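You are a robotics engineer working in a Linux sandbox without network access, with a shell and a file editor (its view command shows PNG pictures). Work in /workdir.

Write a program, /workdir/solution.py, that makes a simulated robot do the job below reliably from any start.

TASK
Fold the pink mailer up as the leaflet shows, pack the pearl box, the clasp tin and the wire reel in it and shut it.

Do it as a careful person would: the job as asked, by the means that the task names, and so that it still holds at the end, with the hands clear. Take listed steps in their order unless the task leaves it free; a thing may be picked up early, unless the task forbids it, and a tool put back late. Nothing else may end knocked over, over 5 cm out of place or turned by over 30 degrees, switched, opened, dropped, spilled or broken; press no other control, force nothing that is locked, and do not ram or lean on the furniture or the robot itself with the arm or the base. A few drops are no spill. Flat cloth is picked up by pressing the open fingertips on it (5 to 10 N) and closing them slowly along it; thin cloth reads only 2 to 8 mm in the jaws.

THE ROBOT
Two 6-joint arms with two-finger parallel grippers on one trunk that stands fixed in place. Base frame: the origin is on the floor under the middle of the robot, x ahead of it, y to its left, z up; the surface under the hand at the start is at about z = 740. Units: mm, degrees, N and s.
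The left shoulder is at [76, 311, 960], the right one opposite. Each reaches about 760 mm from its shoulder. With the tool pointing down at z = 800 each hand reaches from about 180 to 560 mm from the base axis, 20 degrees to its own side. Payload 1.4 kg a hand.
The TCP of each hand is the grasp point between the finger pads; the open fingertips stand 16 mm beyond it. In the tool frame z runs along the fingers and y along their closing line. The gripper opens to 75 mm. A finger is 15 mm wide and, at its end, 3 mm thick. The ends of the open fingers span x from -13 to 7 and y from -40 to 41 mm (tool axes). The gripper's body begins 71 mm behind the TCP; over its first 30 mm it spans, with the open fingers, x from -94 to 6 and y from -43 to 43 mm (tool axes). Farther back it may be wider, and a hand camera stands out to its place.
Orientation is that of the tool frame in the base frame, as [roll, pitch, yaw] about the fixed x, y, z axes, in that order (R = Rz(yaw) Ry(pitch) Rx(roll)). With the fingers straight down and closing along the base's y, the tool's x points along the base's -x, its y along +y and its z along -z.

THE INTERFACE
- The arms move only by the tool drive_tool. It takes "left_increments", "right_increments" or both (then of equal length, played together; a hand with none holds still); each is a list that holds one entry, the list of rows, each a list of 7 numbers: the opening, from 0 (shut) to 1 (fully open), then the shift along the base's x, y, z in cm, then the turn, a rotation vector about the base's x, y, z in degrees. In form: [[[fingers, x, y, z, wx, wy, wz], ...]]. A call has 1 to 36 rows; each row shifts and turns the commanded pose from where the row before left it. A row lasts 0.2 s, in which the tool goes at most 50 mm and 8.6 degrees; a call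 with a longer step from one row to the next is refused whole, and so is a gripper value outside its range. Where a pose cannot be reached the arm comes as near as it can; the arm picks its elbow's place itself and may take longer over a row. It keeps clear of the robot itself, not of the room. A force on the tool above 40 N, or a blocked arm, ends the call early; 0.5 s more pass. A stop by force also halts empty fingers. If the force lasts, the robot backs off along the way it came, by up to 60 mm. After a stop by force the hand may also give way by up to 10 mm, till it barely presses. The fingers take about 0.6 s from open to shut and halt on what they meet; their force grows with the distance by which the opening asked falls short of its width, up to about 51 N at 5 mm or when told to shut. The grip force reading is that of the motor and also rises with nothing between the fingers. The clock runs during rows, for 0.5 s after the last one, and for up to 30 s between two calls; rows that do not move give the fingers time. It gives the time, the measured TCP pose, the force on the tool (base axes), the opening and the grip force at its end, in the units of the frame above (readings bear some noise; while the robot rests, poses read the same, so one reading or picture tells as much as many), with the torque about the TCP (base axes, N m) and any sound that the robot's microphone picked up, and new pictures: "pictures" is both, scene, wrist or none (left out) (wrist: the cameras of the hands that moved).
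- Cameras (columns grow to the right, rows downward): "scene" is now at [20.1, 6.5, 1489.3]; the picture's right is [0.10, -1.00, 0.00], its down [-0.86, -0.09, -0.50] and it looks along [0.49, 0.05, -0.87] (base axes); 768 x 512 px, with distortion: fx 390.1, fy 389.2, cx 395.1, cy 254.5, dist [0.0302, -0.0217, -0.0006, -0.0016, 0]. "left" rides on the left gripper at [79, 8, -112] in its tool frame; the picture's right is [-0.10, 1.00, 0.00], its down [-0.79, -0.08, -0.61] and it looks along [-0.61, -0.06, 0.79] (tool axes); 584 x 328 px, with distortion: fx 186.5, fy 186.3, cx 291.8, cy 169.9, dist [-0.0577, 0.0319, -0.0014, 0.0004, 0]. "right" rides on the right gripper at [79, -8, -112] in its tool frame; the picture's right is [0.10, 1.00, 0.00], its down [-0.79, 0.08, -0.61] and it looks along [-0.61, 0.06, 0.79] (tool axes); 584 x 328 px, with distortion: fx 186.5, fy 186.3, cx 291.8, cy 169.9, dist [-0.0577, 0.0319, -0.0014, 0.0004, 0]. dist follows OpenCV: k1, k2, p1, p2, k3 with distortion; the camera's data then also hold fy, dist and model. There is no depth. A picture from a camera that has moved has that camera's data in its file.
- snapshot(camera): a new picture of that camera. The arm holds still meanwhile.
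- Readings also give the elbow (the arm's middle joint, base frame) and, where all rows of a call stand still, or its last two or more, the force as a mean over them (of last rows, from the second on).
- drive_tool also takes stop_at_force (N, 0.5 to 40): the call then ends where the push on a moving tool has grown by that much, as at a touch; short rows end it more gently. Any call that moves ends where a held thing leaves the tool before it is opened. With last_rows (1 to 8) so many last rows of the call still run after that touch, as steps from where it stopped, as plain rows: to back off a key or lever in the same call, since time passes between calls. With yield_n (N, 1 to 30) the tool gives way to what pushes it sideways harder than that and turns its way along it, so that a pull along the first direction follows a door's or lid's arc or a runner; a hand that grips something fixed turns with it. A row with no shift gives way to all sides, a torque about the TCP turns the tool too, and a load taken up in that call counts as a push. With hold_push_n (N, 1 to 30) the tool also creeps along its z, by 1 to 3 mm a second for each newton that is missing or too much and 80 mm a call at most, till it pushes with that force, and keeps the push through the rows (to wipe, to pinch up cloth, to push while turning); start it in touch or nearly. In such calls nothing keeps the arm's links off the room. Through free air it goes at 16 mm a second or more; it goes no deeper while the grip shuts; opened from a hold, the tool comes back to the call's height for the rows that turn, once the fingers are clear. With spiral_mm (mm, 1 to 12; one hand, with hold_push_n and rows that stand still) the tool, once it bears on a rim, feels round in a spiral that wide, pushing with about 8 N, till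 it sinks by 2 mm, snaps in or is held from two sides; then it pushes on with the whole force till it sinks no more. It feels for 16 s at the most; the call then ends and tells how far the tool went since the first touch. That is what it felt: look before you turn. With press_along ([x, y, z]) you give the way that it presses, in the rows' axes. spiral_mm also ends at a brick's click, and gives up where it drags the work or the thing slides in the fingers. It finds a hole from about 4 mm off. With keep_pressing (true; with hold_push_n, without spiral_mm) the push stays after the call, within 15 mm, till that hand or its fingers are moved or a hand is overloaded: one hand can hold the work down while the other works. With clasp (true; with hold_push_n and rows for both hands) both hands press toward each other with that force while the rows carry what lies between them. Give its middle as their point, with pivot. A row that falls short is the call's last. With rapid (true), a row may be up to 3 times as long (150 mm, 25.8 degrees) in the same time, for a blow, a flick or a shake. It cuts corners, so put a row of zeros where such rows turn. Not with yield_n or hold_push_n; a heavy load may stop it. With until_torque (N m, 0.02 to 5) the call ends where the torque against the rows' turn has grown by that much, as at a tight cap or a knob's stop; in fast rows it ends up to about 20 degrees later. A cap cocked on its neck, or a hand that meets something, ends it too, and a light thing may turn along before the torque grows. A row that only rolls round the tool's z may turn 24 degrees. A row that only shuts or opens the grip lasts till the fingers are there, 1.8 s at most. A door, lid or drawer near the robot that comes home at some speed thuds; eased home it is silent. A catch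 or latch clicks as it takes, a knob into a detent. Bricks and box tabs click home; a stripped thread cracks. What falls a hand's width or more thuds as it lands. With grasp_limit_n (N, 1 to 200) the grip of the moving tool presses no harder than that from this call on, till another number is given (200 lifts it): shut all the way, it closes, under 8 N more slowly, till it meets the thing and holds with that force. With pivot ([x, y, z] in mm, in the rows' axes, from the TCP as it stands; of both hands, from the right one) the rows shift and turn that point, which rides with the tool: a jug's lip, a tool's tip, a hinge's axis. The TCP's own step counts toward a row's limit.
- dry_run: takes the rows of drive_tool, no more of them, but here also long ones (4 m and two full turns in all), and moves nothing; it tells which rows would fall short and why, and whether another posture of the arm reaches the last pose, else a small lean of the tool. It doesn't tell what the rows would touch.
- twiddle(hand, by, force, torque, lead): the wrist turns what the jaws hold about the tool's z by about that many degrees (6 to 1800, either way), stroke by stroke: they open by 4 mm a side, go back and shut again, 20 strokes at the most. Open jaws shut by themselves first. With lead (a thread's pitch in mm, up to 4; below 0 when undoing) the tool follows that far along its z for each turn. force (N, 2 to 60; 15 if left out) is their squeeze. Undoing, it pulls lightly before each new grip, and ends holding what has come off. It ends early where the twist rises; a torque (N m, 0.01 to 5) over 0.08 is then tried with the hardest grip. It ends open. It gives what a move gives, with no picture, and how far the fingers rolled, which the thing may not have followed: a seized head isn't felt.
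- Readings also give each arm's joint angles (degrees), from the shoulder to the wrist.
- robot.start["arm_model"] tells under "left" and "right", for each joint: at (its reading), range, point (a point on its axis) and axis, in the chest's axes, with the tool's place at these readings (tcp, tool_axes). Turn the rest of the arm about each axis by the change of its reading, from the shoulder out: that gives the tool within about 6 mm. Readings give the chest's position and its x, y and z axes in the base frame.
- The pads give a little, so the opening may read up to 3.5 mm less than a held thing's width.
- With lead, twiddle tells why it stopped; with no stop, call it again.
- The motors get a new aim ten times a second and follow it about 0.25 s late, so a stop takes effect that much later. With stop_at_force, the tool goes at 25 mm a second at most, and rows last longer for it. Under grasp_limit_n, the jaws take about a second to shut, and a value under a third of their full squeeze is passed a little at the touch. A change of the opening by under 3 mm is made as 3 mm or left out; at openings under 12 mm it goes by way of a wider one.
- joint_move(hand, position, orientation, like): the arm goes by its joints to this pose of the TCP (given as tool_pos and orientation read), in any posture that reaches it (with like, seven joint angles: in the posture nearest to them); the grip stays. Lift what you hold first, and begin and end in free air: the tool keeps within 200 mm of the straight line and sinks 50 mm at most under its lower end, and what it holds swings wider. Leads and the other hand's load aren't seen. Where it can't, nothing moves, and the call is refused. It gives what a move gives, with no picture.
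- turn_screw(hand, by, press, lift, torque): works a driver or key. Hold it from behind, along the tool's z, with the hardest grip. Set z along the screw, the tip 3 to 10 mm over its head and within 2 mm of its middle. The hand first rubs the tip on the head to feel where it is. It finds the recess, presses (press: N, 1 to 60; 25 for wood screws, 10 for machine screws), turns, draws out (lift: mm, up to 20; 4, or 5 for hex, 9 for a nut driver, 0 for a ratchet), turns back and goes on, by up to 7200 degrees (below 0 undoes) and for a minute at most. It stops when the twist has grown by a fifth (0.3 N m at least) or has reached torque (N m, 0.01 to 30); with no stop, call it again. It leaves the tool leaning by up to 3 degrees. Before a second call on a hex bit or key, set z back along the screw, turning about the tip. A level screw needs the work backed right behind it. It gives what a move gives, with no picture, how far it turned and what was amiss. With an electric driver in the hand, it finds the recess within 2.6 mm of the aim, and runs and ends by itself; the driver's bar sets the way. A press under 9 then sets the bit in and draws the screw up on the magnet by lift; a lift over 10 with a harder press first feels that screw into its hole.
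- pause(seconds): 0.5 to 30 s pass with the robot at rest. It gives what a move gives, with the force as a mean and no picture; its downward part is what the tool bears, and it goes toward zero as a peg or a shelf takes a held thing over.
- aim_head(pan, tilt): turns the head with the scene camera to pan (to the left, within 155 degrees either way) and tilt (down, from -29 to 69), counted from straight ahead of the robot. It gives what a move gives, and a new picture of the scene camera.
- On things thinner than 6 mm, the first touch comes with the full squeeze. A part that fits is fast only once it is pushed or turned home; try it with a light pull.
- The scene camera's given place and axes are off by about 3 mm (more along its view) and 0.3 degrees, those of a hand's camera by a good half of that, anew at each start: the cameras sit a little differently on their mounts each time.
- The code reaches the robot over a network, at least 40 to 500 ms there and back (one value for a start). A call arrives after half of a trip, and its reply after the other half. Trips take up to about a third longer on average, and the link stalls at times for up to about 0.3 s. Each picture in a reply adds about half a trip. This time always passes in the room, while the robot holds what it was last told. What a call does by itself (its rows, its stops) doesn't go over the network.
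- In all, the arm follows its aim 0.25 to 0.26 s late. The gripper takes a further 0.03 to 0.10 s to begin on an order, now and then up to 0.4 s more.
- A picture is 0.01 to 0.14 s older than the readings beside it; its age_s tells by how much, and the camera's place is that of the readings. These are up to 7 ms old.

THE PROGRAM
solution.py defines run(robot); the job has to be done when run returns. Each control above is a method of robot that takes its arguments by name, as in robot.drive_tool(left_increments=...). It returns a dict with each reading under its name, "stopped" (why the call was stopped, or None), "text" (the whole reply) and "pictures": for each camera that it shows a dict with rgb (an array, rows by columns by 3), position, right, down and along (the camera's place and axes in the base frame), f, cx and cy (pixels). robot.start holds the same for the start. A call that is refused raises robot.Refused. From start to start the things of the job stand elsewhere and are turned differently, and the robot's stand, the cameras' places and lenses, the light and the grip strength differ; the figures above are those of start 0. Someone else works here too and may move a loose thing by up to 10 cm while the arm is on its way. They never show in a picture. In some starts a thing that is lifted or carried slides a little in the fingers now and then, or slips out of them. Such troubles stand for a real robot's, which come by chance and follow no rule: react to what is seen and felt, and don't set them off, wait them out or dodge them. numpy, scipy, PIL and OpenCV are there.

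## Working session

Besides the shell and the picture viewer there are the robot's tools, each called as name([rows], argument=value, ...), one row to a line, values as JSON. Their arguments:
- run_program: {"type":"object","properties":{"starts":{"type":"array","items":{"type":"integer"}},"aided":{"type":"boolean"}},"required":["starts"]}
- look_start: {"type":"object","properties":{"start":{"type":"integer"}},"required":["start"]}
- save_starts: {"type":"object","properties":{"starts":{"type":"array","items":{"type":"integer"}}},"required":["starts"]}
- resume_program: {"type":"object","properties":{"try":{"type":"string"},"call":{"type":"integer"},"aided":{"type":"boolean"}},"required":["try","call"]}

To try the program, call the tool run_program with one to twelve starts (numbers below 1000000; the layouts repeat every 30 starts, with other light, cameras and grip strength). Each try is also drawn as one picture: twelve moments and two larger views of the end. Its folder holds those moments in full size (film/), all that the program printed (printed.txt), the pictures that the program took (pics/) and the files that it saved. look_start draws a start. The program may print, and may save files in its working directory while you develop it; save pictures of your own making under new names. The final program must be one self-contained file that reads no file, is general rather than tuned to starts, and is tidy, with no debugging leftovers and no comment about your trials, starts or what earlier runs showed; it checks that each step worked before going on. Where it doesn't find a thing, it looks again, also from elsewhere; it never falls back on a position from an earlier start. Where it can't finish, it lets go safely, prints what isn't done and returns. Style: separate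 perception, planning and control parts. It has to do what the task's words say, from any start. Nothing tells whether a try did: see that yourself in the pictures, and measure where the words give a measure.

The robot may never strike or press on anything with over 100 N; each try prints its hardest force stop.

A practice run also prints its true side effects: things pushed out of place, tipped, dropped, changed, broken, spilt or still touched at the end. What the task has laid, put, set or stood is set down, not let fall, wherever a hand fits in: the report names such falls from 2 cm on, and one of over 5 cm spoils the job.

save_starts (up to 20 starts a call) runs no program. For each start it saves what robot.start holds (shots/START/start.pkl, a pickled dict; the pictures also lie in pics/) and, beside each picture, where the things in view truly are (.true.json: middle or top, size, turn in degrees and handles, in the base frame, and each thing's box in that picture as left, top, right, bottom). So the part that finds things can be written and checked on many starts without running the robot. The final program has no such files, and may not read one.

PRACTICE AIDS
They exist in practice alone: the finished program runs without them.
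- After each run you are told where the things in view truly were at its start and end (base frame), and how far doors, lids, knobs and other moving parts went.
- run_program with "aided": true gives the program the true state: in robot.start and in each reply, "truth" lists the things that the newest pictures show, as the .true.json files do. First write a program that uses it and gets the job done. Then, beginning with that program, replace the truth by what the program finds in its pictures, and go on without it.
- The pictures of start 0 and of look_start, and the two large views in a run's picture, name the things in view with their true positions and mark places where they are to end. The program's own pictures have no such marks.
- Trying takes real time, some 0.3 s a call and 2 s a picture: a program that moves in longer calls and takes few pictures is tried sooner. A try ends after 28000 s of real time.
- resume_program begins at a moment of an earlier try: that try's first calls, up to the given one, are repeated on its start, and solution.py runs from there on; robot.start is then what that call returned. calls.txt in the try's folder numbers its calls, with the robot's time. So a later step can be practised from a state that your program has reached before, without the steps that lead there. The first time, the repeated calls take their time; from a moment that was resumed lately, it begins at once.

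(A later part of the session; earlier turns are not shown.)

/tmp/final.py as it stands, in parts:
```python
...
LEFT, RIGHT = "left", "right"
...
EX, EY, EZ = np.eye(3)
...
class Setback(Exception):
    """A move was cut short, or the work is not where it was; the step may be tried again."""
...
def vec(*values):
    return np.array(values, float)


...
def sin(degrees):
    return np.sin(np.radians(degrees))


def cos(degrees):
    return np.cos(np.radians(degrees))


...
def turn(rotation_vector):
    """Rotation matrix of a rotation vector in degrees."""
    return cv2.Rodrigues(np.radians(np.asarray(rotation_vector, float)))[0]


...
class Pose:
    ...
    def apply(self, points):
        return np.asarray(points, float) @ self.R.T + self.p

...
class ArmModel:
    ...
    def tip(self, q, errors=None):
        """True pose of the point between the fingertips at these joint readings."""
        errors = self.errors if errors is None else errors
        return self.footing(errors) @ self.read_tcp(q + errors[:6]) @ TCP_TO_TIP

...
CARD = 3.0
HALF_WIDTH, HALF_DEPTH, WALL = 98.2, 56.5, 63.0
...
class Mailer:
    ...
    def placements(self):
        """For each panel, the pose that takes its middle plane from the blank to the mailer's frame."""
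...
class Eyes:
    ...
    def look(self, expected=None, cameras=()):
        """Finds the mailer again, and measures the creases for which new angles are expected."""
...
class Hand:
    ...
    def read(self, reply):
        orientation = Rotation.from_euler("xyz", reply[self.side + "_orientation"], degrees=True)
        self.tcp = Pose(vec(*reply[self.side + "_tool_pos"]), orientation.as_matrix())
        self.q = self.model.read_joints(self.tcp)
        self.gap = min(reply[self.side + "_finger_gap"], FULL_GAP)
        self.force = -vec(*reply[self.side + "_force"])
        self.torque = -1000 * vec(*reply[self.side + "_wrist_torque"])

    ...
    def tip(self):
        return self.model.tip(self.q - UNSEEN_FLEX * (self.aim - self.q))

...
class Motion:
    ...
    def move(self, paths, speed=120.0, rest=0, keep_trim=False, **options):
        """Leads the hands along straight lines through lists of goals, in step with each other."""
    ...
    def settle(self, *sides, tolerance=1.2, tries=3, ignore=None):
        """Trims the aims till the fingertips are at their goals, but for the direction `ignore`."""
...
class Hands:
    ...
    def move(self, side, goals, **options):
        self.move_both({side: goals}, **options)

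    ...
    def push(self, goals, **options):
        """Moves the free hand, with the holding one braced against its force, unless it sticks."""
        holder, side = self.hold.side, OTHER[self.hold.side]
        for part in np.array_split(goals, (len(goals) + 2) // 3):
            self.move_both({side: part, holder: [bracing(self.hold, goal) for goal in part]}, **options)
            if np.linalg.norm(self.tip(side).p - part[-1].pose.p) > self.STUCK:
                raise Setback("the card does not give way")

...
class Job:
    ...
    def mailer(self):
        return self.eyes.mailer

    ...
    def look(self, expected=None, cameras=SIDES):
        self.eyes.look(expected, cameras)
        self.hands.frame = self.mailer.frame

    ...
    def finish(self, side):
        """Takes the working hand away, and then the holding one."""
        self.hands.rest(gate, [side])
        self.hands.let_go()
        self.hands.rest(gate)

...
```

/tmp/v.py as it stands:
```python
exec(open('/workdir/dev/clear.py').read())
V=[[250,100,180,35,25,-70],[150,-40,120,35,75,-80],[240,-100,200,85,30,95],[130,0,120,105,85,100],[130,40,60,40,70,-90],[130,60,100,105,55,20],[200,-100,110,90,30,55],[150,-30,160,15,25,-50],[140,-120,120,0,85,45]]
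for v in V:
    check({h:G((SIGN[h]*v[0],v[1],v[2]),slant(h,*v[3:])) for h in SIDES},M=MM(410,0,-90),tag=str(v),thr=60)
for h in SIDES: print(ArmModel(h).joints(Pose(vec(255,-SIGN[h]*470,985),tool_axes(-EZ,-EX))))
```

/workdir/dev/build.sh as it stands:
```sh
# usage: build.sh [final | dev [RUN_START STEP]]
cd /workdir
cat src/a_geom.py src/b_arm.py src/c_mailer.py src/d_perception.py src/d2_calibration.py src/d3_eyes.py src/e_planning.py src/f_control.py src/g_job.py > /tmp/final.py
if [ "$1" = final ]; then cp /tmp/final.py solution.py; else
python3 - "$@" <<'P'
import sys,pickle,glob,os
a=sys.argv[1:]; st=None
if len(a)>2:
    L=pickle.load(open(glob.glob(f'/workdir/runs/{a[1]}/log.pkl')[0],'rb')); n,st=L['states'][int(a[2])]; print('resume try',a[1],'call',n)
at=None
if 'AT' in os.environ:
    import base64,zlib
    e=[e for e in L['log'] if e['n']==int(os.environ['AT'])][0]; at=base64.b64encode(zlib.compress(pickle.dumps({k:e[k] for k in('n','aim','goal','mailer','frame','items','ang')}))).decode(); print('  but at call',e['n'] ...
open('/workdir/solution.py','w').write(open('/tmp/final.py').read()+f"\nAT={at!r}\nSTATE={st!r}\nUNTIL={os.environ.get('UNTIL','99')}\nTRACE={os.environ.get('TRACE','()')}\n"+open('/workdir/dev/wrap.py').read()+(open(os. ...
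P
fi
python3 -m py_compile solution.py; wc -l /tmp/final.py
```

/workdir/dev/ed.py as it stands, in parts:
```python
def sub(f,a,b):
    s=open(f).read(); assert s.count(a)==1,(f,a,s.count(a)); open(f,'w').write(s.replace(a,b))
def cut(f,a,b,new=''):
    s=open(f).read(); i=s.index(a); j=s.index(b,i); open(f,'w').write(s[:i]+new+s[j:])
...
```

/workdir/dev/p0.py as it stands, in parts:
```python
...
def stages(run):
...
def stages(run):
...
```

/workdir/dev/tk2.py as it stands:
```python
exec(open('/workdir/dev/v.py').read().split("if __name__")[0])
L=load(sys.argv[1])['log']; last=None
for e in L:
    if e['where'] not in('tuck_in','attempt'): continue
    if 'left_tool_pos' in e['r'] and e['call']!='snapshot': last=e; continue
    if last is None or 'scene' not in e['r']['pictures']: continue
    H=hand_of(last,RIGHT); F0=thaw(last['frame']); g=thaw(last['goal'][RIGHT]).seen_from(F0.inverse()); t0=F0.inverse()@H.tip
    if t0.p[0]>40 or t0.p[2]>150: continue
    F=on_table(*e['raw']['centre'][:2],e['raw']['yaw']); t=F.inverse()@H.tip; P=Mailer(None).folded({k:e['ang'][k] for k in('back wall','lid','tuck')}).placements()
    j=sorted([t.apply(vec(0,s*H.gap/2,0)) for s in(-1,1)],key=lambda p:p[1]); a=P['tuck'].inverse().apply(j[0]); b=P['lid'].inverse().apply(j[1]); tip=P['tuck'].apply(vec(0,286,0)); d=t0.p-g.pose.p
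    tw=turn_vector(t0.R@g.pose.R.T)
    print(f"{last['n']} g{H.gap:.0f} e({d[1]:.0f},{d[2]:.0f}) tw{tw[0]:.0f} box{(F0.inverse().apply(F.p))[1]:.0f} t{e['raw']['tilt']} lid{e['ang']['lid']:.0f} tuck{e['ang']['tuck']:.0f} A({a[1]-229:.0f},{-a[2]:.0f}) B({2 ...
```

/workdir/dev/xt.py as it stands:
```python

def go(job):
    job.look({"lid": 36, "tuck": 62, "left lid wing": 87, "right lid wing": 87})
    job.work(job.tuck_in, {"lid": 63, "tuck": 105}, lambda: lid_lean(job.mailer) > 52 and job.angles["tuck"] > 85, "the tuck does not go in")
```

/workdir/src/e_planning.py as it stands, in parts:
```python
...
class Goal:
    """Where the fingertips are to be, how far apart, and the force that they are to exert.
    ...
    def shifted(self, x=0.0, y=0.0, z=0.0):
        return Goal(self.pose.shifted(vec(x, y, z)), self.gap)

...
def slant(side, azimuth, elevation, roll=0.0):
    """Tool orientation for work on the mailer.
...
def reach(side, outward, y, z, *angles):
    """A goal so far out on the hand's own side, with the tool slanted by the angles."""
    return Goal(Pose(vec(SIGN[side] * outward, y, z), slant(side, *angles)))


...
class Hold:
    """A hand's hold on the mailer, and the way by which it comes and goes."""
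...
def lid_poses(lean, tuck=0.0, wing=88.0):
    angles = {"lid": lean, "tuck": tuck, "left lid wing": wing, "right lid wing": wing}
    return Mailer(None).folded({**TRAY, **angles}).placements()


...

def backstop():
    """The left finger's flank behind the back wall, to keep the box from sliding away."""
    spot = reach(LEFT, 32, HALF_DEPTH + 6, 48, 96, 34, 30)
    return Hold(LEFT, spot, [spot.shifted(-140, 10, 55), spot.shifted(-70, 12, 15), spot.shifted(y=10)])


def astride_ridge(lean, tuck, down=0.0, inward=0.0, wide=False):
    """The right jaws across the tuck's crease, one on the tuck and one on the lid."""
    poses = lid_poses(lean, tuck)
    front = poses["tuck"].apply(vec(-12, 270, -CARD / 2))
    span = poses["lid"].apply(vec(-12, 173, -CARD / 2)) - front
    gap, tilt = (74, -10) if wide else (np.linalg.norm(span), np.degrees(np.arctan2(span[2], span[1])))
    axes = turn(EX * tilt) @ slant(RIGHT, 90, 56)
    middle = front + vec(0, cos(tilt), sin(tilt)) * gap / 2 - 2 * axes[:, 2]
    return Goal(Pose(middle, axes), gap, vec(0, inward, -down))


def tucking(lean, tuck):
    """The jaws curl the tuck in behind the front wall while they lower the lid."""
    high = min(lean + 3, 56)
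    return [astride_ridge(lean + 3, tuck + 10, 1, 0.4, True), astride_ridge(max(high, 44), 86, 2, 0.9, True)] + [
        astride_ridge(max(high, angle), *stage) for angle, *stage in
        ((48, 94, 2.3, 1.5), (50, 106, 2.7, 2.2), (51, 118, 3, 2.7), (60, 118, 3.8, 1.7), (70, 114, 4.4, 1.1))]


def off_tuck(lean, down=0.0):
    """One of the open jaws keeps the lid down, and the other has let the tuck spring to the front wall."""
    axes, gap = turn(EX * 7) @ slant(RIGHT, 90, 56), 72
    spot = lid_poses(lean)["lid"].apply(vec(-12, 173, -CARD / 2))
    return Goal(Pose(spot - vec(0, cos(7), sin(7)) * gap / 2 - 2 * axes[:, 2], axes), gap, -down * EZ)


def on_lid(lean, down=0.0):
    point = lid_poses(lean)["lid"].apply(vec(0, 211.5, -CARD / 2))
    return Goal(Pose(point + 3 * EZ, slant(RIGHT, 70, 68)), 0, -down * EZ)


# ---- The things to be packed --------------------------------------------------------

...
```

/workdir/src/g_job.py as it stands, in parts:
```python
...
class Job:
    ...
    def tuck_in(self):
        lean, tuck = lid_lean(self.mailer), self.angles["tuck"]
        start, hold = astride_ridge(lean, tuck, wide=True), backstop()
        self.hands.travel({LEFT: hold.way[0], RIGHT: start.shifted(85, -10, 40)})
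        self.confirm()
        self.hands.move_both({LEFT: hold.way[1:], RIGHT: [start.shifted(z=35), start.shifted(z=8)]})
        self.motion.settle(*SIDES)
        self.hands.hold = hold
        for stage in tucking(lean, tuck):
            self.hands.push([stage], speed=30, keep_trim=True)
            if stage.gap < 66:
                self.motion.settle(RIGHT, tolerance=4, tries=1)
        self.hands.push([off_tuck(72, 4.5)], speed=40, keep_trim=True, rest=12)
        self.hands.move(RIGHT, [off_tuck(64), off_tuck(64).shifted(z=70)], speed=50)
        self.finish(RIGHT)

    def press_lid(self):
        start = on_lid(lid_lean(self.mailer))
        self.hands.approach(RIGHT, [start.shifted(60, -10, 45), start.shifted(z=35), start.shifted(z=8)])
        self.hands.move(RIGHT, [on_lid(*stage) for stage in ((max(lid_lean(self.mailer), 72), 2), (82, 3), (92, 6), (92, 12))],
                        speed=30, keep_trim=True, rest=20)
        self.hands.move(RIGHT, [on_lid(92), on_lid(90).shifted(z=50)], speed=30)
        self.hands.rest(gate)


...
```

```bash
cd /workdir && cat > /tmp/e.py <<'P'
exec(open('/workdir/dev/ed.py').read())
cut(P,'def backstop():','def on_lid(','''def backstop():
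    """The left finger's flank behind the back wall, to keep the box from sliding away."""
    spot = reach(LEFT, 45, HALF_DEPTH + 10, 48, 82, 44, 38)
    return Hold(LEFT, spot, [spot.shifted(-70, 6, 75), spot.shifted(-20, 10, 20), spot.shifted(y=10)])


def astride_ridge(lean, tuck, down=0.0, inward=0.0, wide=False):
    """The right jaws across the tuck's crease, one on the tuck and one on the lid."""
    poses = lid_poses(lean, tuck)
    front = poses["tuck"].apply(vec(2, 270, -CARD / 2))
    span = poses["lid"].apply(vec(2, 173, -CARD / 2)) - front
    gap, tilt = (74, -10) if wide else (np.linalg.norm(span), np.degrees(np.arctan2(span[2], span[1])))
    axes = turn(EX * tilt) @ slant(RIGHT, 90, 58)
    middle = front + vec(0, cos(tilt), sin(tilt)) * gap / 2 - 2 * axes[:, 2]
    return Goal(Pose(middle, axes), gap, vec(0, inward, -down))


def curling_in(lean, tuck):
    """The jaws curl the tuck till its edge is over the inside of the box."""
    high = min(lean + 3, 54)
    return [astride_ridge(lean + 3, tuck + 10, 1, 0.2, True), astride_ridge(max(high, 44), 86, 2, 0.6, True)] + [
        astride_ridge(max(high, angle), *stage) for angle, *stage in
        ((48, 94, 2.4, 1.0), (50, 106, 3.1, 1.4), (51, 119, 3.6, 1.5))]


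def tuck_room(mailer):
    """How far the tuck's edge is inside of the front wall."""
    return mailer.placements()["tuck"].apply(vec(0, 286, 0))[1] + HALF_DEPTH


def off_tuck(lean, down=0.0):
    """One of the open jaws keeps the lid down, and the other has let the tuck spring to the front wall."""
    axes, gap = turn(EX * 7) @ slant(RIGHT, 90, 58), 72
    spot = lid_poses(lean)["lid"].apply(vec(2, 173, -CARD / 2))
    return Goal(Pose(spot - vec(0, cos(7), sin(7)) * gap / 2 - 2 * axes[:, 2], axes), gap, -down * EZ)


''')
cut(J,'        for stage in tucking(lean, tuck):','    def press_lid','''        for stage in curling_in(lean, tuck):
            self.hands.push([stage], speed=30, keep_trim=True)
        self.look({"lid": 52, "tuck": 114}, cameras=[])
        if tuck_room(self.mailer) < 0:
            raise Setback("the tuck's edge is not over the box")
        self.hands.push([astride_ridge(59, 120, 4, 0.6), astride_ridge(68, 117, 4.5)], speed=30, keep_trim=True)
        self.motion.settle(RIGHT, tolerance=2, tries=2, ignore=self.hands.frame.R[:, 1])
        self.hands.push([off_tuck(70, 4.5)], speed=40, keep_trim=True, rest=12)
        self.hands.move(RIGHT, [off_tuck(62), off_tuck(62).shifted(z=70)], speed=50)
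        self.finish(RIGHT)

''')
P
python3 /tmp/e.py; cat dev/ed.py; grep -n "def bracing" -A12 src/e_planning.py; AT=608 EXP=dev/xt.py TRACE="(10,)" sh dev/build.sh dev 143_start66 10
```

```text
def sub(f,a,b):
    s=open(f).read(); assert s.count(a)==1,(f,a,s.count(a)); open(f,'w').write(s.replace(a,b))
def cut(f,a,b,new=''):
    s=open(f).read(); i=s.index(a); j=s.index(b,i); open(f,'w').write(s[:i]+new+s[j:])
A,B,M,D,K,Y,P,C,J=['/workdir/src/'+f for f in ('a_geom.py','b_arm.py','c_mailer.py','d_perception.py','d2_calibration.py','d3_eyes.py','e_planning.py','f_control.py','g_job.py')]
W='/workdir/dev/wrap.py'
264:def bracing(hold, push):
265-    """The holding hand's goal while the other one pushes: it takes up what friction does not."""
266-    level, down = push.force * vec(1, 1, 0), max(0, -push.force[2])
267-    size = max(np.linalg.norm(level), 1e-6)
268-    return hold.goal.pushing(hold.goal.force * max(0.65, 1 - down / 30)
269-                             - 0.8 * level * max(0, size - 0.35 * down) / size)
270-
271-
272-# ---- Back and front walls -----------------------------------------------------------
273-
274-def lifting(wall, wing=None, gap=0.0, rest=None):
275-    """The right jaws on the lid's wing, which they bend back flat as they raise the back wall.
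276-
resume try 143_start66 call 544
  but at call 608
2339 /tmp/final.py
```

resume_program(try="143_start66", call=608, aided=true)

```text
start 66: the program ran to its end; ended at 1424 s after 62 calls; force stops 0; side effects: none; picture: runs/145_start66/film.png
truly, at the start (base frame, mm): pink mailer middle [442.0, 131.0, 741.0], turned -94.0 degrees; pearl box middle [610.0, 354.0, 748.0], turned 77.0 degrees; pink mailer inside top [446.0, 131.0, 743.0], turned -94.0 degrees; clasp tin middle [655.0, 447.0, 748.0], turned 164.0 degrees; wire reel middle [647.0, -354.0, 748.0], turned 41.0 degrees; pink mailer right front ear middle [347.0, 17.0, 741.0], turned to -0.0 degrees (shut 90.0, open 0.0); pink mailer right inner wall middle [428.0, -68.0, 741.0], turned to 0.0 degrees (shut 90.0, open 0.0); pink mailer right wall top middle [431.0, -34.0, 741.0], turned to 0.0 degrees (shut 90.0, open 0.0); pink mailer right outer wall middle [433.0, 1.0, 741.0], turned to -0.0 degrees (shut 90.0, open 0.0); pink mailer front wall middle [354.0, 137.0, 741.0], turned to -0.0 degrees (shut 90.0, open 0.0); pink mailer right back ear middle [520.0, 5.0, 741.0], turned to 0.0 degrees (shut 90.0, open 0.0); pink mailer back wall middle [530.0, 125.0, 741.0], turned to -0.0 degrees (shut 90.0, open 0.0); pink mailer left inner wall middle [455.0, 329.0, 741.0], turned to 0.0 degrees (shut 90.0, open 0.0); pink mailer left front ear middle [364.0, 256.0, 741.0], turned to -0.0 degrees (shut 90.0, open 0.0); pink mailer right lid wing middle [609.0, 9.0, 741.0], turned to 0.0 degrees (shut 90.0, open 0.0); pink mailer left wall top middle [453.0, 295.0, 741.0], turned to 0.0 degrees (shut 90.0, open 0.0)
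truly, at the end (base frame, mm): pink mailer middle [463.0, 0.0, 741.0], turned -94.0 degrees; pearl box middle [454.0, 2.0, 751.0], turned -5.0 degrees; wire reel middle [457.0, -59.0, 751.0], turned 127.0 degrees; pink mailer right wall top middle [456.0, -95.0, 805.0], turned to 81.9 degrees (shut 90.0, open 0.0); pink mailer left wall top middle [470.0, 95.0, 805.0], turned to 81.7 degrees (shut 90.0, open 0.0); pink mailer right lid wing middle [452.0, -87.0, 799.0], turned to 88.6 degrees (shut 90.0, open 0.0); pink mailer left lid wing middle [465.0, 88.0, 799.0], turned to 88.6 degrees (shut 90.0, open 0.0); pink mailer right outer wall middle [455.0, -98.0, 773.0], turned to 89.6 degrees (shut 90.0, open 0.0); pink mailer right inner wall middle [456.0, -91.0, 774.0], turned to 97.4 degrees (shut 90.0, open 0.0); pink mailer left outer wall middle [470.0, 98.0, 773.0], turned to 89.6 degrees (shut 90.0, open 0.0); pink mailer left inner wall middle [470.0, 91.0, 775.0], turned to 97.6 degrees (shut 90.0, open 0.0); pink mailer tuck flap middle [411.0, 4.0, 809.0], turned to 103.0 degrees (shut 90.0, open 0.0); pink mailer lid middle [466.0, 0.0, 821.0], turned to 71.5 degrees (shut 90.0, open 0.0); pink mailer front wall middle [406.0, 4.0, 773.0], turned to 89.7 degrees (shut 90.0, open 0.0)
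truly, parts that move: pink mailer right front ear turns from 90 (shut) to 0 (open) degrees: -0 at the start, -0 to -0 on the way, -0 at the end; pink mailer right inner wall turns from 90 (shut) to 0 (open) degrees: 0 at the start, 0 to 97.4 on the way, 97.4 at the end; pink mailer right wall top turns from 90 (shut) to 0 (open) degrees: 0 at the start, 0 to 81.9 on the way, 81.9 at the end; pink mailer right outer wall turns from 90 (shut) to 0 (open) degrees: -0 at the start, -0 to 89.6 on the way, 89.6 at the end; pink mailer front wall turns from 90 (shut) to 0 (open) degrees: -0 at the start, -0 to 90.4 on the way, 89.7 at the end; pink mailer right back ear turns from 90 (shut) to 0 (open) degrees: 0 at the start, 0 to 0 on the way, 0 at the end; pink mailer back wall turns from 90 (shut) to 0 (open) degrees: -0 at the start, -0 to -0 on the way, -0 at the end; pink mailer left inner wall turns from 90 (shut) to 0 (open) degrees: 0 at the start, 0 to 97.6 on the way, 97.6 at the end
 ! 636 tuck_in stopped in row 5 (right hand): the held thing left the tool; the commanded pose is now the measured one
 ! 644 tuck_in stopped in row 2 (right hand): the held thing left the tool; the commanded pose is now the measured one
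DONE calls 670 t 1423 cpu 5
```

```bash
cd /workdir && python3 dev/tk2.py 145_start66; cat runs/145_start66/verbose.txt; python3 dev/v.py 145_start66 618 660 l BW,lid,tuck 2>&1 | cut -c1-120;  AT=607 EXP=dev/xt.py TRACE="(10,)" sh dev/build.sh dev 134_start26 10
```

```text
617 g74 e(2,-3) tw-0 box-0 t0 lid40 tuck59 A(39,5) B(32,17) tip(-69,140)
619 g74 e(-0,-2) tw-0 box-0 t0 lid40 tuck59 A(42,6) B(30,15) tip(-69,140)
621 g74 e(-2,-2) tw-0 box-0 t0 lid40 tuck59 A(44,6) B(29,14) tip(-69,140)
623 g74 e(0,1) tw0 box-0 t0 lid40 tuck59 A(41,9) B(28,18) tip(-69,140)
625 g74 e(2,6) tw1 box-0 t0 lid41 tuck70 A(43,2) B(40,8) tip(-67,129)
627 g74 e(-3,5) tw-0 box-0 t0 lid43 tuck81 A(42,2) B(51,4) tip(-65,114)
629 g69 e(-2,1) tw-1 box2 t0 lid47 tuck90 A(40,3) B(53,1) tip(-61,100)
631 g63 e(-5,-1) tw-2 box2 t0 lid51 tuck96 A(37,2) B(52,1) tip(-58,86)
633 g54 e(-8,-1) tw-2 box3 t0 lid55 tuck105 A(33,2) B(49,1) tip(-52,75)
637 g52 e(-7,2) tw-1 box4 t0 lid60 tuck106 A(35,3) B(45,0) tip(-51,66)
640 g55 e(-5,-3) tw-1 box4 t0 lid71 tuck105 A(35,2) B(49,1) tip(-51,45)
642 g55 e(-6,-4) tw-0 box4 t0 lid72 tuck105 A(35,3) B(48,1) tip(-51,43)
645 g55 e(-7,-3) tw0 box5 t0 lid71 tuck103 A(35,4) B(46,1) tip(-52,44)
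648 g72 e(-3,-4) tw1 box5 t0 lid72 tuck103 A(28,21) B(50,1) tip(-52,44)
650 g72 e(2,5) tw1 box5 t0 lid72 tuck103 A(12,15) B(52,17) tip(-52,44)
-- 10 go 608 1367.3
611  [455.   1.] -95 d[0. 1.] -0 t0 lid 38/40 tuck 58/59 LLW 82/88 RLW 89/88
635 tuck_in [459.   0.] -95 d[1. 1.] 0 t0 lid 56/55 tuck 114/105
670 attempt [464.   1.] -94 d[1. 1.] -0 t0 lid 72/72 tuck 109/103
618 tuck_in => [455, 0] -95 t0 BW89? lid40 tuck59
619 tuck_in l[-46 76 43] e[-1 0 -5] F[0 -6 1] g0 => [455, 0] -95 t0 BW89? lid40 tuck59
621 tuck_in l[-45 75 43] e[0 -1 -5] F[0 -1 0] g0 => [455, 0] -95 t0 BW89? lid40 tuck59
623 tuck_in l[-45 78 52] e[0 2 4] F[0 -2 0] g0 => [455, 0] -95 t0 BW89? lid40 tuck59
625 tuck_in l[-46 68 50] e[-1 1 2] F[0 -4 1] g0 => [455, 0] -95 t0 BW89? lid41 tuck70
627 tuck_in l[-46 67 49] e[-1 1 1] F[0 -2 0] g0 => [455, 0] -95 t0 BW89? lid43 tuck81
629 tuck_in l[-45 68 52] e[0 1 4] F[1 2 1] g0 => [457, 0] -95 t0 BW89? lid47 tuck90
631 tuck_in l[-46 68 52] e[-1 1 4] F[-1 -2 0] g0 => [457, 0] -95 t0 BW89? lid51 tuck96
633 tuck_in l[-46 68 52] e[-1 1 4] F[0 -2 0] g0 => [458, -1] -95 t0 BW89? lid55 tuck105 => [458, -1] -95 t0 BW89? lid55 
636 tuck_in l[-45 69 57] e[0 3 9] F[0 0 0] g0
637 tuck_in l[-42 69 55] e[3 3 7] F[0 -2 0] g0 => [463, 0] -95 t0 BW89? lid60 tuck106 => [463, 0] -95 t0 BW89? lid60 tuc
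640 tuck_in l[-42 69 55] e[3 3 7] F[0 -3 0] g0 => [463, 0] -95 t0 BW89? lid71 tuck105
642 tuck_in l[-42 69 55] e[3 3 7] F[1 -2 0] g0 => [463, 0] -95 t0 BW89? lid72 tuck105
644 tuck_in l[-43 71 55] e[2 5 7] F[0 0 -1] g0
645 tuck_in l[-43 70 55] e[2 4 7] F[0 -2 0] g0 => [464, 1] -95 t0 BW89? lid71 tuck103 => [464, 1] -95 t0 BW89? lid71 tuc
648 tuck_in l[-42 70 55] e[3 4 7] F[0 -1 0] g0 => [464, 0] -95 t0 BW89? lid72 tuck103
650 tuck_in l[-42 70 55] e[3 3 7] F[0 -1 0] g0 => [464, 0] -95 t0 BW89? lid72 tuck103
652 tuck_in l[-42 70 55] e[3 3 7] F[0 -1 1] g0 => [463, 0] -95 t0 BW89? lid72 tuck103
654 finish l[-42 70 55] e[3 3 7] F[-1 -2 0] g0 => [463, 0] -95 t0 BW89? lid72 tuck103
656 finish l[-43 70 58] e[-1 0 3] F[1 6 0] g0 => [463, 0] -94 t0 BW89? lid72 tuck103
658 finish l[-42 70 59] e[0 0 4] F[0 0 0] g0 => [463, 0] -94 t0 BW89? lid72 tuck103
660 finish l[-44 74 48] e[1 -3 0] F[2 7 -1] g0
resume try 134_start26 call 540
  but at call 607
2339 /tmp/final.py
```

resume_program(try="134_start26", call=607, aided=true)

```text
start 26: the program ran to its end; ended at 1246 s after 62 calls; force stops 0; side effects: none; picture: runs/146_start26/film.png
truly, at the start (base frame, mm): pink mailer middle [384.0, 91.0, 741.0], turned -101.0 degrees; pearl box middle [293.0, 481.0, 748.0], turned -104.0 degrees; pink mailer inside top [388.0, 91.0, 743.0], turned -101.0 degrees; clasp tin middle [301.0, 369.0, 748.0], turned -86.0 degrees; wire reel middle [452.0, -239.0, 748.0], turned -92.0 degrees; pink mailer right front ear middle [277.0, -10.0, 741.0], turned to -0.0 degrees (shut 90.0, open 0.0); pink mailer right outer wall middle [361.0, -36.0, 741.0], turned to -0.0 degrees (shut 90.0, open 0.0); pink mailer right wall top middle [354.0, -71.0, 741.0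], turned to 0.0 degrees (shut 90.0, open 0.0); pink mailer left front ear middle [321.0, 225.0, 741.0], turned to -0.0 degrees (shut 90.0, open 0.0); pink mailer front wall middle [298.0, 108.0, 741.0], turned to 0.0 degrees (shut 90.0, open 0.0); pink mailer right inner wall middle [348.0, -104.0, 741.0], turned to 0.0 degrees (shut 90.0, open 0.0); pink mailer left wall top middle [415.0, 254.0, 741.0], turned to 0.0 degrees (shut 90.0, open 0.0); pink mailer left inner wall middle [421.0, 287.0, 741.0], turned to 0.0 degrees (shut 90.0, open 0.0); pink mailer right back ear middle [448.0, -42.0, 741.0], turned to 0.0 degrees (shut 90.0, open 0.0); pink mailer left outer wall middle [408.0, 219.0, 741.0], turned to -0.0 degrees (shut 90.0, open 0.0); pink mailer back wall middle [471.0, 75.0, 741.0], turned to -0.0 degrees (shut 90.0, open 0.0)
truly, at the end (base frame, mm): pink mailer middle [457.0, 1.0, 741.0], turned -88.0 degrees; pearl box middle [456.0, 5.0, 751.0], turned -178.0 degrees; pink mailer left wall top middle [454.0, 96.0, 805.0], turned to 81.1 degrees (shut 90.0, open 0.0); pink mailer right wall top middle [461.0, -95.0, 805.0], turned to 83.7 degrees (shut 90.0, open 0.0); pink mailer left lid wing middle [449.0, 88.0, 798.0], turned to 88.6 degrees (shut 90.0, open 0.0); pink mailer right lid wing middle [457.0, -87.0, 798.0], turned to 88.6 degrees (shut 90.0, open 0.0); pink mailer left outer wall middle [453.0, 99.0, 773.0], turned to 89.6 degrees (shut 90.0, open 0.0); pink mailer left inner wall middle [454.0, 92.0, 775.0], turned to 98.2 degrees (shut 90.0, open 0.0); pink mailer right outer wall middle [462.0, -98.0, 773.0], turned to 89.6 degrees (shut 90.0, open 0.0); pink mailer right inner wall middle [461.0, -91.0, 774.0], turned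 to 95.6 degrees (shut 90.0, open 0.0); pink mailer tuck flap middle [405.0, -2.0, 807.0], turned to 102.2 degrees (shut 90.0, open 0.0); pink mailer lid middle [460.0, 1.0, 820.0], turned to 72.6 degrees (shut 90.0, open 0.0); pink mailer front wall middle [401.0, -2.0, 773.0], turned to 89.2 degrees (shut 90.0, open 0.0)
truly, parts that move: pink mailer right front ear turns from 90 (shut) to 0 (open) degrees: -0 at the start, -0 to -0 on the way, -0 at the end; pink mailer right outer wall turns from 90 (shut) to 0 (open) degrees: -0 at the start, -0 to 89.6 on the way, 89.6 at the end; pink mailer right wall top turns from 90 (shut) to 0 (open) degrees: 0 at the start, 0 to 83.7 on the way, 83.7 at the end; pink mailer left front ear turns from 90 (shut) to 0 (open) degrees: -0 at the start, -0 to -0 on the way, -0 at the end; pink mailer front wall turns from 90 (shut) to 0 (open) degrees: 0 at the start, 0 to 89.8 on the way, 89.2 at the end; pink mailer right inner wall turns from 90 (shut) to 0 (open) degrees: 0 at the start, 0 to 95.7 on the way, 95.6 at the end; pink mailer left wall top turns from 90 (shut) to 0 (open) degrees: 0 at the start, 0 to 81.1 on the way, 81.1 at the end; pink mailer left inner wall turns from 90 (shut) to 0 (open) degrees: 0 at the start, 0 to 98.2 on the way, 98.2 at the end
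 ! 641 tuck_in stopped in row 2 (right hand): the held thing left the tool; the commanded pose is now the measured one
DONE calls 669 t 1246 cpu 5
```

```bash
cd /workdir && python3 dev/tk2.py 146_start26; cat runs/146_start26/verbose.txt
```

```text
618 g74 e(-2,-1) tw-0 box2 t0 lid45 tuck61 A(41,6) B(36,10) tip(-74,127)
620 g74 e(0,-1) tw-0 box2 t0 lid45 tuck61 A(40,5) B(37,11) tip(-74,127)
622 g74 e(-0,-4) tw-0 box2 t0 lid45 tuck61 A(41,2) B(39,8) tip(-74,127)
624 g74 e(1,-2) tw0 box2 t0 lid45 tuck61 A(40,4) B(38,11) tip(-74,127)
626 g74 e(-2,3) tw-0 box2 t0 lid46 tuck75 A(44,2) B(48,-0) tip(-70,112)
628 g74 e(-3,6) tw-0 box2 t0 lid47 tuck78 A(42,2) B(51,0) tip(-69,108)
630 g70 e(-4,-1) tw-1 box2 t0 lid51 tuck88 A(39,3) B(53,1) tip(-65,92)
632 g62 e(-5,-1) tw-2 box5 t0 lid52 tuck96 A(37,4) B(50,-0) tip(-59,84)
634 g54 e(-8,-2) tw-2 box5 t0 lid56 tuck104 A(33,3) B(48,-0) tip(-53,74)
637 g52 e(-8,1) tw-1 box6 t0 lid61 tuck106 A(34,5) B(44,-0) tip(-52,64)
639 g55 e(-6,-3) tw-1 box6 t0 lid71 tuck103 A(34,4) B(46,1) tip(-52,44)
642 g54 e(-6,-2) tw0 box8 t0 lid72 tuck103 A(34,6) B(43,1) tip(-52,44)
645 g54 e(-8,-2) tw-0 box8 t0 lid72 tuck103 A(34,7) B(42,1) tip(-52,44)
647 g72 e(-5,-4) tw1 box6 t0 lid73 tuck102 A(27,23) B(48,1) tip(-53,42)
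649 g72 e(0,2) tw1 box6 t0 lid73 tuck102 A(13,17) B(52,15) tip(-53,42)
-- 10 go 607 1197.7
610  [447.   1.] -89 d[-2.  0.] 0 t0 lid 42/45 tuck 67/61 LLW 86/88 RLW 87/88
636 tuck_in [451.   0.] -89 d[-1. -1.] -1 t0 lid 53/56 tuck 114/104
669 attempt [456.   0.] -88 d[-1. -1.] 0 t0 lid 73/73 tuck 111/102
```

```bash
cd /workdir && cat > /tmp/e.py <<'P'
exec(open('/workdir/dev/ed.py').read())
sub(P,'astride_ridge(lean + 3, tuck + 10, 1, 0.2, True), astride_ridge(max(high, 44), 86, 2, 0.6, True)','astride_ridge(lean + 3, tuck + 10, 1, 0.3, True), astride_ridge(max(high, 44), 86, 2, 0.8, True)')
sub(P,'((48, 94, 2.4, 1.0), (50, 106, 3.1, 1.4), (51, 119, 3.6, 1.5))','((48, 94, 2.4, 1.4), (50, 106, 3.0, 2.0), (51, 119, 3.4, 2.4))')
cut(J,'        self.look({"lid": 52, "tuck": 114}, cameras=[])','    def press_lid','''        self.motion.settle(RIGHT, tolerance=3, tries=2)
        self.look({"lid": 52, "tuck": 112}, [RIGHT])
        if tuck_room(self.mailer) < 0:
            raise Setback("the tuck's edge is not over the box")
        self.hands.push([astride_ridge(60, 120, 3.8, 1.2), astride_ridge(73, 114, 4.5)], speed=30, keep_trim=True)
        self.motion.settle(RIGHT, tolerance=2)
        self.hands.push([off_tuck(76, 4.5)], speed=40, keep_trim=True, rest=12)
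        self.hands.move(RIGHT, [off_tuck(66), off_tuck(66).shifted(z=70)], speed=50)
        self.finish(RIGHT)

''')
P
python3 /tmp/e.py; AT=607 EXP=dev/xt.py TRACE="(10,)" sh dev/build.sh dev 134_start26 10
```

```text
resume try 134_start26 call 540
  but at call 607
2340 /tmp/final.py
```

resume_program(try="134_start26", call=607, aided=true)

```text
start 26: the program ran to its end; ended at 1251 s after 69 calls; force stops 0; side effects: none; picture: runs/147_start26/film.png
truly, at the start (base frame, mm): pink mailer middle [384.0, 91.0, 741.0], turned -101.0 degrees; pearl box middle [293.0, 481.0, 748.0], turned -104.0 degrees; pink mailer inside top [388.0, 91.0, 743.0], turned -101.0 degrees; clasp tin middle [301.0, 369.0, 748.0], turned -86.0 degrees; wire reel middle [452.0, -239.0, 748.0], turned -92.0 degrees; pink mailer right front ear middle [277.0, -10.0, 741.0], turned to -0.0 degrees (shut 90.0, open 0.0); pink mailer right outer wall middle [361.0, -36.0, 741.0], turned to -0.0 degrees (shut 90.0, open 0.0); pink mailer right wall top middle [354.0, -71.0, 741.0], turned to 0.0 degrees (shut 90.0, open 0.0); pink mailer left front ear middle [321.0, 225.0, 741.0], turned to -0.0 degrees (shut 90.0, open 0.0); pink mailer front wall middle [298.0, 108.0, 741.0], turned to 0.0 degrees (shut 90.0, open 0.0); pink mailer right inner wall middle [348.0, -104.0, 741.0], turned to 0.0 degrees (shut 90.0, open 0.0); pink mailer left wall top middle [415.0, 254.0, 741.0], turned to 0.0 degrees (shut 90.0, open 0.0); pink mailer left inner wall middle [421.0, 287.0, 741.0], turned to 0.0 degrees (shut 90.0, open 0.0); pink mailer right back ear middle [448.0, -42.0, 741.0], turned to 0.0 degrees (shut 90.0, open 0.0); pink mailer left outer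 wall middle [408.0, 219.0, 741.0], turned to -0.0 degrees (shut 90.0, open 0.0); pink mailer back wall middle [471.0, 75.0, 741.0], turned to -0.0 degrees (shut 90.0, open 0.0)
truly, at the end (base frame, mm): pink mailer middle [446.0, -6.0, 741.0], turned -91.0 degrees; pearl box middle [445.0, -1.0, 751.0], turned 179.0 degrees; wire reel middle [448.0, -64.0, 751.0], turned -12.0 degrees; pink mailer right wall top middle [445.0, -101.0, 805.0], turned to 83.7 degrees (shut 90.0, open 0.0); pink mailer right lid wing middle [441.0, -94.0, 804.0], turned to 88.5 degrees (shut 90.0, open 0.0); pink mailer left wall top middle [447.0, 89.0, 805.0], turned to 81.1 degrees (shut 90.0, open 0.0); pink mailer left lid wing middle [442.0, 81.0, 804.0], turned to 88.5 degrees (shut 90.0, open 0.0); pink mailer right outer wall middle [445.0, -105.0, 773.0], turned to 89.6 degrees (shut 90.0, open 0.0); pink mailer right inner wall middle [445.0, -98.0, 774.0], turned to 95.6 degrees (shut 90.0, open 0.0); pink mailer left outer wall middle [447.0, 92.0, 773.0], turned to 89.6 degrees (shut 90.0, open 0.0); pink mailer left inner wall middle [447.0, 85.0, 775.0], turned to 98.2 degrees (shut 90.0, open 0.0); pink mailer tuck flap middle [396.0, -6.0, 818.0], turned to 103.9 degrees (shut 90.0, open 0.0); pink mailer lid middle [451.0, -6.0, 825.0], turned to 66.7 degrees (shut 90.0, open 0.0); pink mailer front wall middle [389.0, -6.0, 773.0], turned to 89.1 degrees (shut 90.0, open 0.0)
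truly, parts that move: pink mailer right front ear turns from 90 (shut) to 0 (open) degrees: -0 at the start, -0 to -0 on the way, -0 at the end; pink mailer right outer wall turns from 90 (shut) to 0 (open) degrees: -0 at the start, -0 to 89.6 on the way, 89.6 at the end; pink mailer right wall top turns from 90 (shut) to 0 (open) degrees: 0 at the start, 0 to 83.7 on the way, 83.7 at the end; pink mailer left front ear turns from 90 (shut) to 0 (open) degrees: -0 at the start, -0 to -0 on the way, -0 at the end; pink mailer front wall turns from 90 (shut) to 0 (open) degrees: 0 at the start, 0 to 89.7 on the way, 89.1 at the end; pink mailer right inner wall turns from 90 (shut) to 0 (open) degrees: 0 at the start, 0 to 95.7 on the way, 95.6 at the end; pink mailer left wall top turns from 90 (shut) to 0 (open) degrees: 0 at the start, 0 to 81.1 on the way, 81.1 at the end; pink mailer left inner wall turns from 90 (shut) to 0 (open) degrees: 0 at the start, 0 to 98.2 on the way, 98.2 at the end
DONE calls 676 t 1250 cpu 6
```

```bash
cd /workdir && python3 dev/tk2.py 147_start26; cat runs/147_start26/verbose.txt; AT=608 EXP=dev/xt.py TRACE="(10,)" sh dev/build.sh dev 143_start66 10
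```

```text
618 g74 e(-1,-0) tw-0 box2 t0 lid45 tuck61 A(40,6) B(36,11) tip(-74,127)
620 g74 e(-1,-6) tw-1 box2 t0 lid45 tuck62 A(42,1) B(40,7) tip(-74,127)
622 g74 e(-1,-2) tw-0 box2 t0 lid44 tuck61 A(43,3) B(37,8) tip(-73,130)
624 g74 e(1,-0) tw0 box2 t0 lid44 tuck61 A(40,4) B(37,12) tip(-73,130)
626 g74 e(2,9) tw0 box2 t0 lid44 tuck74 A(42,2) B(46,5) tip(-69,118)
628 g74 e(0,6) tw0 box2 t0 lid45 tuck84 A(43,3) B(54,1) tip(-64,107)
630 g70 e(0,2) tw-1 box4 t0 lid48 tuck92 A(41,4) B(53,2) tip(-60,96)
632 g62 e(-3,0) tw-1 box5 t0 lid50 tuck99 A(38,3) B(51,0) tip(-56,87)
634 g52 e(-3,-0) tw-1 box6 t0 lid52 tuck114 A(37,5) B(49,-0) tip(-42,78)
636 g52 e(-2,-1) tw-1 box6 t0 lid52 tuck115 A(37,4) B(50,-0) tip(-42,77)
638 g52 e(-3,-1) tw-1 box6 t0 lid52 tuck116 A(37,6) B(49,-1) tip(-41,77)
642 g52 e(-1,-0) tw-0 box6 t0 lid59 tuck118 A(36,3) B(52,3) tip(-42,62)
644 g56 e(2,1) tw1 box6 t0 lid70 tuck116 A(38,4) B(53,3) tip(-41,43)
646 g56 e(2,1) tw1 box6 t0 lid70 tuck115 A(38,4) B(53,3) tip(-42,43)
648 g56 e(1,1) tw1 box6 t0 lid70 tuck115 A(38,4) B(52,3) tip(-42,43)
650 g56 e(1,1) tw0 box5 t0 lid70 tuck114 A(38,3) B(53,3) tip(-43,43)
652 g72 e(0,0) tw1 box-9 t0 lid67 tuck104 A(32,4) B(67,3) tip(-54,48)
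654 g72 e(2,2) tw0 box-6 t0 lid67 tuck104 A(23,3) B(65,12) tip(-54,50)
-- 10 go 607 1197.7
610  [447.   1.] -89 d[-2.  0.] -0 t0 lid 41/45 tuck 67/61 LLW 88/88 RLW 87/88
641 tuck_in [452.  -0.] -88 d[-1. -0.] -1 t0 lid 51/52 tuck 115/116
676 attempt [445.  -7.] -91 d[-1. -1.] -0 t0 lid 67/67 tuck 117/104
resume try 143_start66 call 544
  but at call 608
2340 /tmp/final.py
```

resume_program(try="143_start66", call=608, aided=true)

```text
start 66: the program ran to its end; ended at 1414 s after 55 calls; force stops 0; side effects: none; picture: runs/148_start66/film.png
truly, at the start (base frame, mm): pink mailer middle [442.0, 131.0, 741.0], turned -94.0 degrees; pearl box middle [610.0, 354.0, 748.0], turned 77.0 degrees; pink mailer inside top [446.0, 131.0, 743.0], turned -94.0 degrees; clasp tin middle [655.0, 447.0, 748.0], turned 164.0 degrees; wire reel middle [647.0, -354.0, 748.0], turned 41.0 degrees; pink mailer right front ear middle [347.0, 17.0, 741.0], turned to -0.0 degrees (shut 90.0, open 0.0); pink mailer right inner wall middle [428.0, -68.0, 741.0], turned to 0.0 degrees (shut 90.0, open 0.0); pink mailer right wall top middle [431.0, -34.0, 741.0], turned to 0.0 degrees (shut 90.0, open 0.0); pink mailer right outer wall middle [433.0, 1.0, 741.0], turned to -0.0 degrees (shut 90.0, open 0.0); pink mailer front wall middle [354.0, 137.0, 741.0], turned to -0.0 degrees (shut 90.0, open 0.0); pink mailer right back ear middle [520.0, 5.0, 741.0], turned to 0.0 degrees (shut 90.0, open 0.0); pink mailer back wall middle [530.0, 125.0, 741.0], turned to -0.0 degrees (shut 90.0, open 0.0); pink mailer left inner wall middle [455.0, 329.0, 741.0], turned to 0.0 degrees (shut 90.0, open 0.0); pink mailer left front ear middle [364.0, 256.0,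 741.0], turned to -0.0 degrees (shut 90.0, open 0.0); pink mailer right lid wing middle [609.0, 9.0, 741.0], turned to 0.0 degrees (shut 90.0, open 0.0); pink mailer left wall top middle [453.0, 295.0, 741.0], turned to 0.0 degrees (shut 90.0, open 0.0)
truly, at the end (base frame, mm): pink mailer middle [458.0, -2.0, 741.0], turned -92.0 degrees; pearl box middle [450.0, 0.0, 751.0], turned -3.0 degrees; clasp tin middle [461.0, 59.0, 751.0], turned 60.0 degrees; wire reel middle [455.0, -61.0, 751.0], turned 129.0 degrees; pink mailer right lid wing middle [456.0, -90.0, 829.0], turned to 87.9 degrees (shut 90.0, open 0.0); pink mailer left lid wing middle [462.0, 86.0, 829.0], turned to 87.9 degrees (shut 90.0, open 0.0); pink mailer right wall top middle [455.0, -97.0, 805.0], turned to 81.9 degrees (shut 90.0, open 0.0); pink mailer left wall top middle [462.0, 93.0, 805.0], turned to 81.7 degrees (shut 90.0, open 0.0); pink mailer right outer wall middle [455.0, -101.0, 773.0], turned to 89.6 degrees (shut 90.0, open 0.0); pink mailer right inner wall middle [455.0, -94.0, 774.0], turned to 97.4 degrees (shut 90.0, open 0.0); pink mailer left outer wall middle [462.0, 96.0, 773.0], turned to 89.6 degrees (shut 90.0, open 0.0); pink mailer left inner wall middle [461.0, 89.0, 775.0], turned to 97.6 degrees (shut 90.0, open 0.0); pink mailer tuck flap middle [412.0, -1.0, 875.0], turned to 67.6 degrees (shut 90.0, open 0.0); pink mailer lid middle [476.0, -3.0, 845.0], turned to 41.9 degrees (shut 90.0, open 0.0); pink mailer front wall middle [402.0, 0.0, 773.0], turned to 90.3 degrees (shut 90.0, open 0.0)
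truly, parts that move: pink mailer right front ear turns from 90 (shut) to 0 (open) degrees: -0 at the start, -0 to -0 on the way, -0 at the end; pink mailer right inner wall turns from 90 (shut) to 0 (open) degrees: 0 at the start, 0 to 97.4 on the way, 97.4 at the end; pink mailer right wall top turns from 90 (shut) to 0 (open) degrees: 0 at the start, 0 to 81.9 on the way, 81.9 at the end; pink mailer right outer wall turns from 90 (shut) to 0 (open) degrees: -0 at the start, -0 to 89.6 on the way, 89.6 at the end; pink mailer front wall turns from 90 (shut) to 0 (open) degrees: -0 at the start, -0 to 90.4 on the way, 90.3 at the end; pink mailer right back ear turns from 90 (shut) to 0 (open) degrees: 0 at the start, 0 to 0 on the way, 0 at the end; pink mailer back wall turns from 90 (shut) to 0 (open) degrees: -0 at the start, -0 to 91.2 on the way, 91.2 at the end; pink mailer left inner wall turns from 90 (shut) to 0 (open) degrees: 0 at the start, 0 to 97.6 on the way, 97.6 at the end
 setback 640 tuck_in the tuck's edge is not over the box
 redo 663 tuck does not go in lid 40/42 tuck 74/68
 redo 663 tuck does not go in lid 40/42 tuck 74/68
FAILED step 10 663 Failure('the tuck does not go in')
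calls 663 t 1413 cpu 5
```

```bash
cd /workdir && python3 dev/tk2.py 148_start66; cat runs/148_start66/verbose.txt
```

```text
617 g74 e(3,-1) tw-0 box-0 t0 lid40 tuck59 A(39,7) B(31,18) tip(-69,140)
619 g74 e(-1,-5) tw-1 box-0 t0 lid40 tuck59 A(43,4) B(31,12) tip(-69,140)
621 g74 e(-1,-2) tw-0 box-0 t0 lid40 tuck59 A(42,5) B(30,14) tip(-69,140)
623 g74 e(0,0) tw0 box-0 t0 lid40 tuck59 A(41,8) B(28,17) tip(-69,140)
625 g74 e(3,7) tw1 box-0 t0 lid41 tuck69 A(42,1) B(40,9) tip(-67,130)
627 g74 e(-1,5) tw0 box-0 t0 lid43 tuck84 A(42,2) B(52,5) tip(-62,113)
629 g69 e(-2,1) tw-1 box1 t0 lid46 tuck91 A(41,2) B(53,2) tip(-60,100)
631 g63 e(-5,1) tw-2 box1 t0 lid50 tuck98 A(37,2) B(52,2) tip(-57,87)
633 g52 e(-5,-0) tw-1 box2 t0 lid52 tuck114 A(36,2) B(51,1) tip(-43,78)
635 g52 e(-4,-1) tw-1 box2 t0 lid52 tuck115 A(37,2) B(51,1) tip(-42,78)
637 g52 e(-3,-1) tw-1 box3 t0 lid52 tuck116 A(37,3) B(52,0) tip(-40,77)
641 g66 e(-5,2) tw-1 box-0 t0 lid50 tuck99 A(40,2) B(54,4) tip(-59,83)
643 g66 e(-3,1) tw-1 box1 t0 lid43 tuck81 A(36,3) B(36,14) tip(-68,110)
-- 10 go 608 1367.3
611  [455.   1.] -95 d[0. 1.] -0 t0 lid 38/40 tuck 58/59 LLW 94/88 RLW 90/88
640 tuck_in [458.   0.] -93 d[0. 1.] -0 t0 lid 50/52 tuck 101/116
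 setback 640 tuck_in ("the tuck's edge is not over the box",)
663 attempt [458.  -1.] -92 d[0. 1.] 0 t0 lid 40/42 tuck 74/68
```

```bash
cd /workdir && cat > /tmp/e.py <<'P'
exec(open('/workdir/dev/ed.py').read())
cut(P,'def tuck_room(mailer):','def off_tuck(')
cut(J,'        for stage in curling_in(lean, tuck):','    def press_lid','''        stages = curling_in(lean, tuck)
        for stage in stages:
            self.hands.push([stage], speed=30, keep_trim=True)
        self.motion.settle(RIGHT, tolerance=3, tries=2)
        self.look()
        if np.linalg.norm(self.hands.tip(RIGHT).p - stages[-1].pose.p) > 16:
            raise Setback("the box has slid from under the jaws")
        self.hands.push([astride_ridge(60, 120, 3.8, 1.2), astride_ridge(76, 113, 4.5)], speed=30, keep_trim=True)
        self.motion.settle(RIGHT, tolerance=2, tries=2)
        self.hands.push([off_tuck(79, 4.5)], speed=40, keep_trim=True, rest=12)
        self.hands.move(RIGHT, [off_tuck(68), off_tuck(68).shifted(z=70)], speed=50)
        self.finish(RIGHT)

''')
P
python3 /tmp/e.py; AT=608 EXP=dev/xt.py TRACE="(10,)" sh dev/build.sh dev 143_start66 10
```

```text
resume try 143_start66 call 544
  but at call 608
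2336 /tmp/final.py
```

resume_program(try="143_start66", call=608, aided=true)

```text
start 66: the program ran to its end; ended at 1425 s after 62 calls; force stops 0; side effects: none; picture: runs/149_start66/film.png
truly, at the start (base frame, mm): pink mailer middle [442.0, 131.0, 741.0], turned -94.0 degrees; pearl box middle [610.0, 354.0, 748.0], turned 77.0 degrees; pink mailer inside top [446.0, 131.0, 743.0], turned -94.0 degrees; clasp tin middle [655.0, 447.0, 748.0], turned 164.0 degrees; wire reel middle [647.0, -354.0, 748.0], turned 41.0 degrees; pink mailer right front ear middle [347.0, 17.0, 741.0], turned to -0.0 degrees (shut 90.0, open 0.0); pink mailer right inner wall middle [428.0, -68.0, 741.0], turned to 0.0 degrees (shut 90.0, open 0.0); pink mailer right wall top middle [431.0, -34.0, 741.0], turned to 0.0 degrees (shut 90.0, open 0.0); pink mailer right outer wall middle [433.0, 1.0, 741.0], turned to -0.0 degrees (shut 90.0, open 0.0); pink mailer front wall middle [354.0, 137.0, 741.0], turned to -0.0 degrees (shut 90.0, open 0.0); pink mailer right back ear middle [520.0, 5.0, 741.0], turned to 0.0 degrees (shut 90.0, open 0.0); pink mailer back wall middle [530.0, 125.0, 741.0], turned to -0.0 degrees (shut 90.0, open 0.0); pink mailer left inner wall middle [455.0, 329.0, 741.0], turned to 0.0 degrees (shut 90.0, open 0.0); pink mailer left front ear middle [364.0, 256.0, 741.0], turned to -0.0 degrees (shut 90.0, open 0.0); pink mailer right lid wing middle [609.0, 9.0, 741.0], turned to 0.0 degrees (shut 90.0, open 0.0); pink mailer left wall top middle [453.0, 295.0, 741.0], turned to 0.0 degrees (shut 90.0, open 0.0)
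truly, at the end (base frame, mm): pink mailer middle [449.0, -4.0, 741.0], turned -94.0 degrees; pearl box middle [440.0, -2.0, 751.0], turned -4.0 degrees; wire reel middle [444.0, -63.0, 751.0], turned 127.0 degrees; pink mailer right wall top middle [443.0, -99.0, 805.0], turned to 81.9 degrees (shut 90.0, open 0.0); pink mailer right lid wing middle [439.0, -91.0, 805.0], turned to 88.5 degrees (shut 90.0, open 0.0); pink mailer left wall top middle [455.0, 91.0, 805.0], turned to 81.7 degrees (shut 90.0, open 0.0); pink mailer left lid wing middle [450.0, 84.0, 805.0], turned to 88.5 degrees (shut 90.0, open 0.0); pink mailer right outer wall middle [443.0, -102.0, 773.0], turned to 89.6 degrees (shut 90.0, open 0.0); pink mailer right inner wall middle [443.0, -95.0, 774.0], turned to 97.4 degrees (shut 90.0, open 0.0); pink mailer left outer wall middle [455.0, 95.0, 773.0], turned to 89.6 degrees (shut 90.0, open 0.0); pink mailer left inner wall middle [455.0, 87.0, 775.0], turned to 97.6 degrees (shut 90.0, open 0.0); pink mailer tuck flap middle [399.0, -1.0, 819.0], turned to 104.3 degrees (shut 90.0, open 0.0); pink mailer lid middle [453.0, -4.0, 826.0], turned to 66.0 degrees (shut 90.0, open 0.0); pink mailer front wall middle [392.0, 0.0, 773.0], turned to 89.2 degrees (shut 90.0, open 0.0)
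truly, parts that move: pink mailer right front ear turns from 90 (shut) to 0 (open) degrees: -0 at the start, -0 to -0 on the way, -0 at the end; pink mailer right inner wall turns from 90 (shut) to 0 (open) degrees: 0 at the start, 0 to 97.4 on the way, 97.4 at the end; pink mailer right wall top turns from 90 (shut) to 0 (open) degrees: 0 at the start, 0 to 81.9 on the way, 81.9 at the end; pink mailer right outer wall turns from 90 (shut) to 0 (open) degrees: -0 at the start, -0 to 89.6 on the way, 89.6 at the end; pink mailer front wall turns from 90 (shut) to 0 (open) degrees: -0 at the start, -0 to 90.4 on the way, 89.2 at the end; pink mailer right back ear turns from 90 (shut) to 0 (open) degrees: 0 at the start, 0 to 0 on the way, 0 at the end; pink mailer back wall turns from 90 (shut) to 0 (open) degrees: -0 at the start, -0 to -0 on the way, -0 at the end; pink mailer left inner wall turns from 90 (shut) to 0 (open) degrees: 0 at the start, 0 to 97.6 on the way, 97.6 at the end
DONE calls 670 t 1424 cpu 4
```

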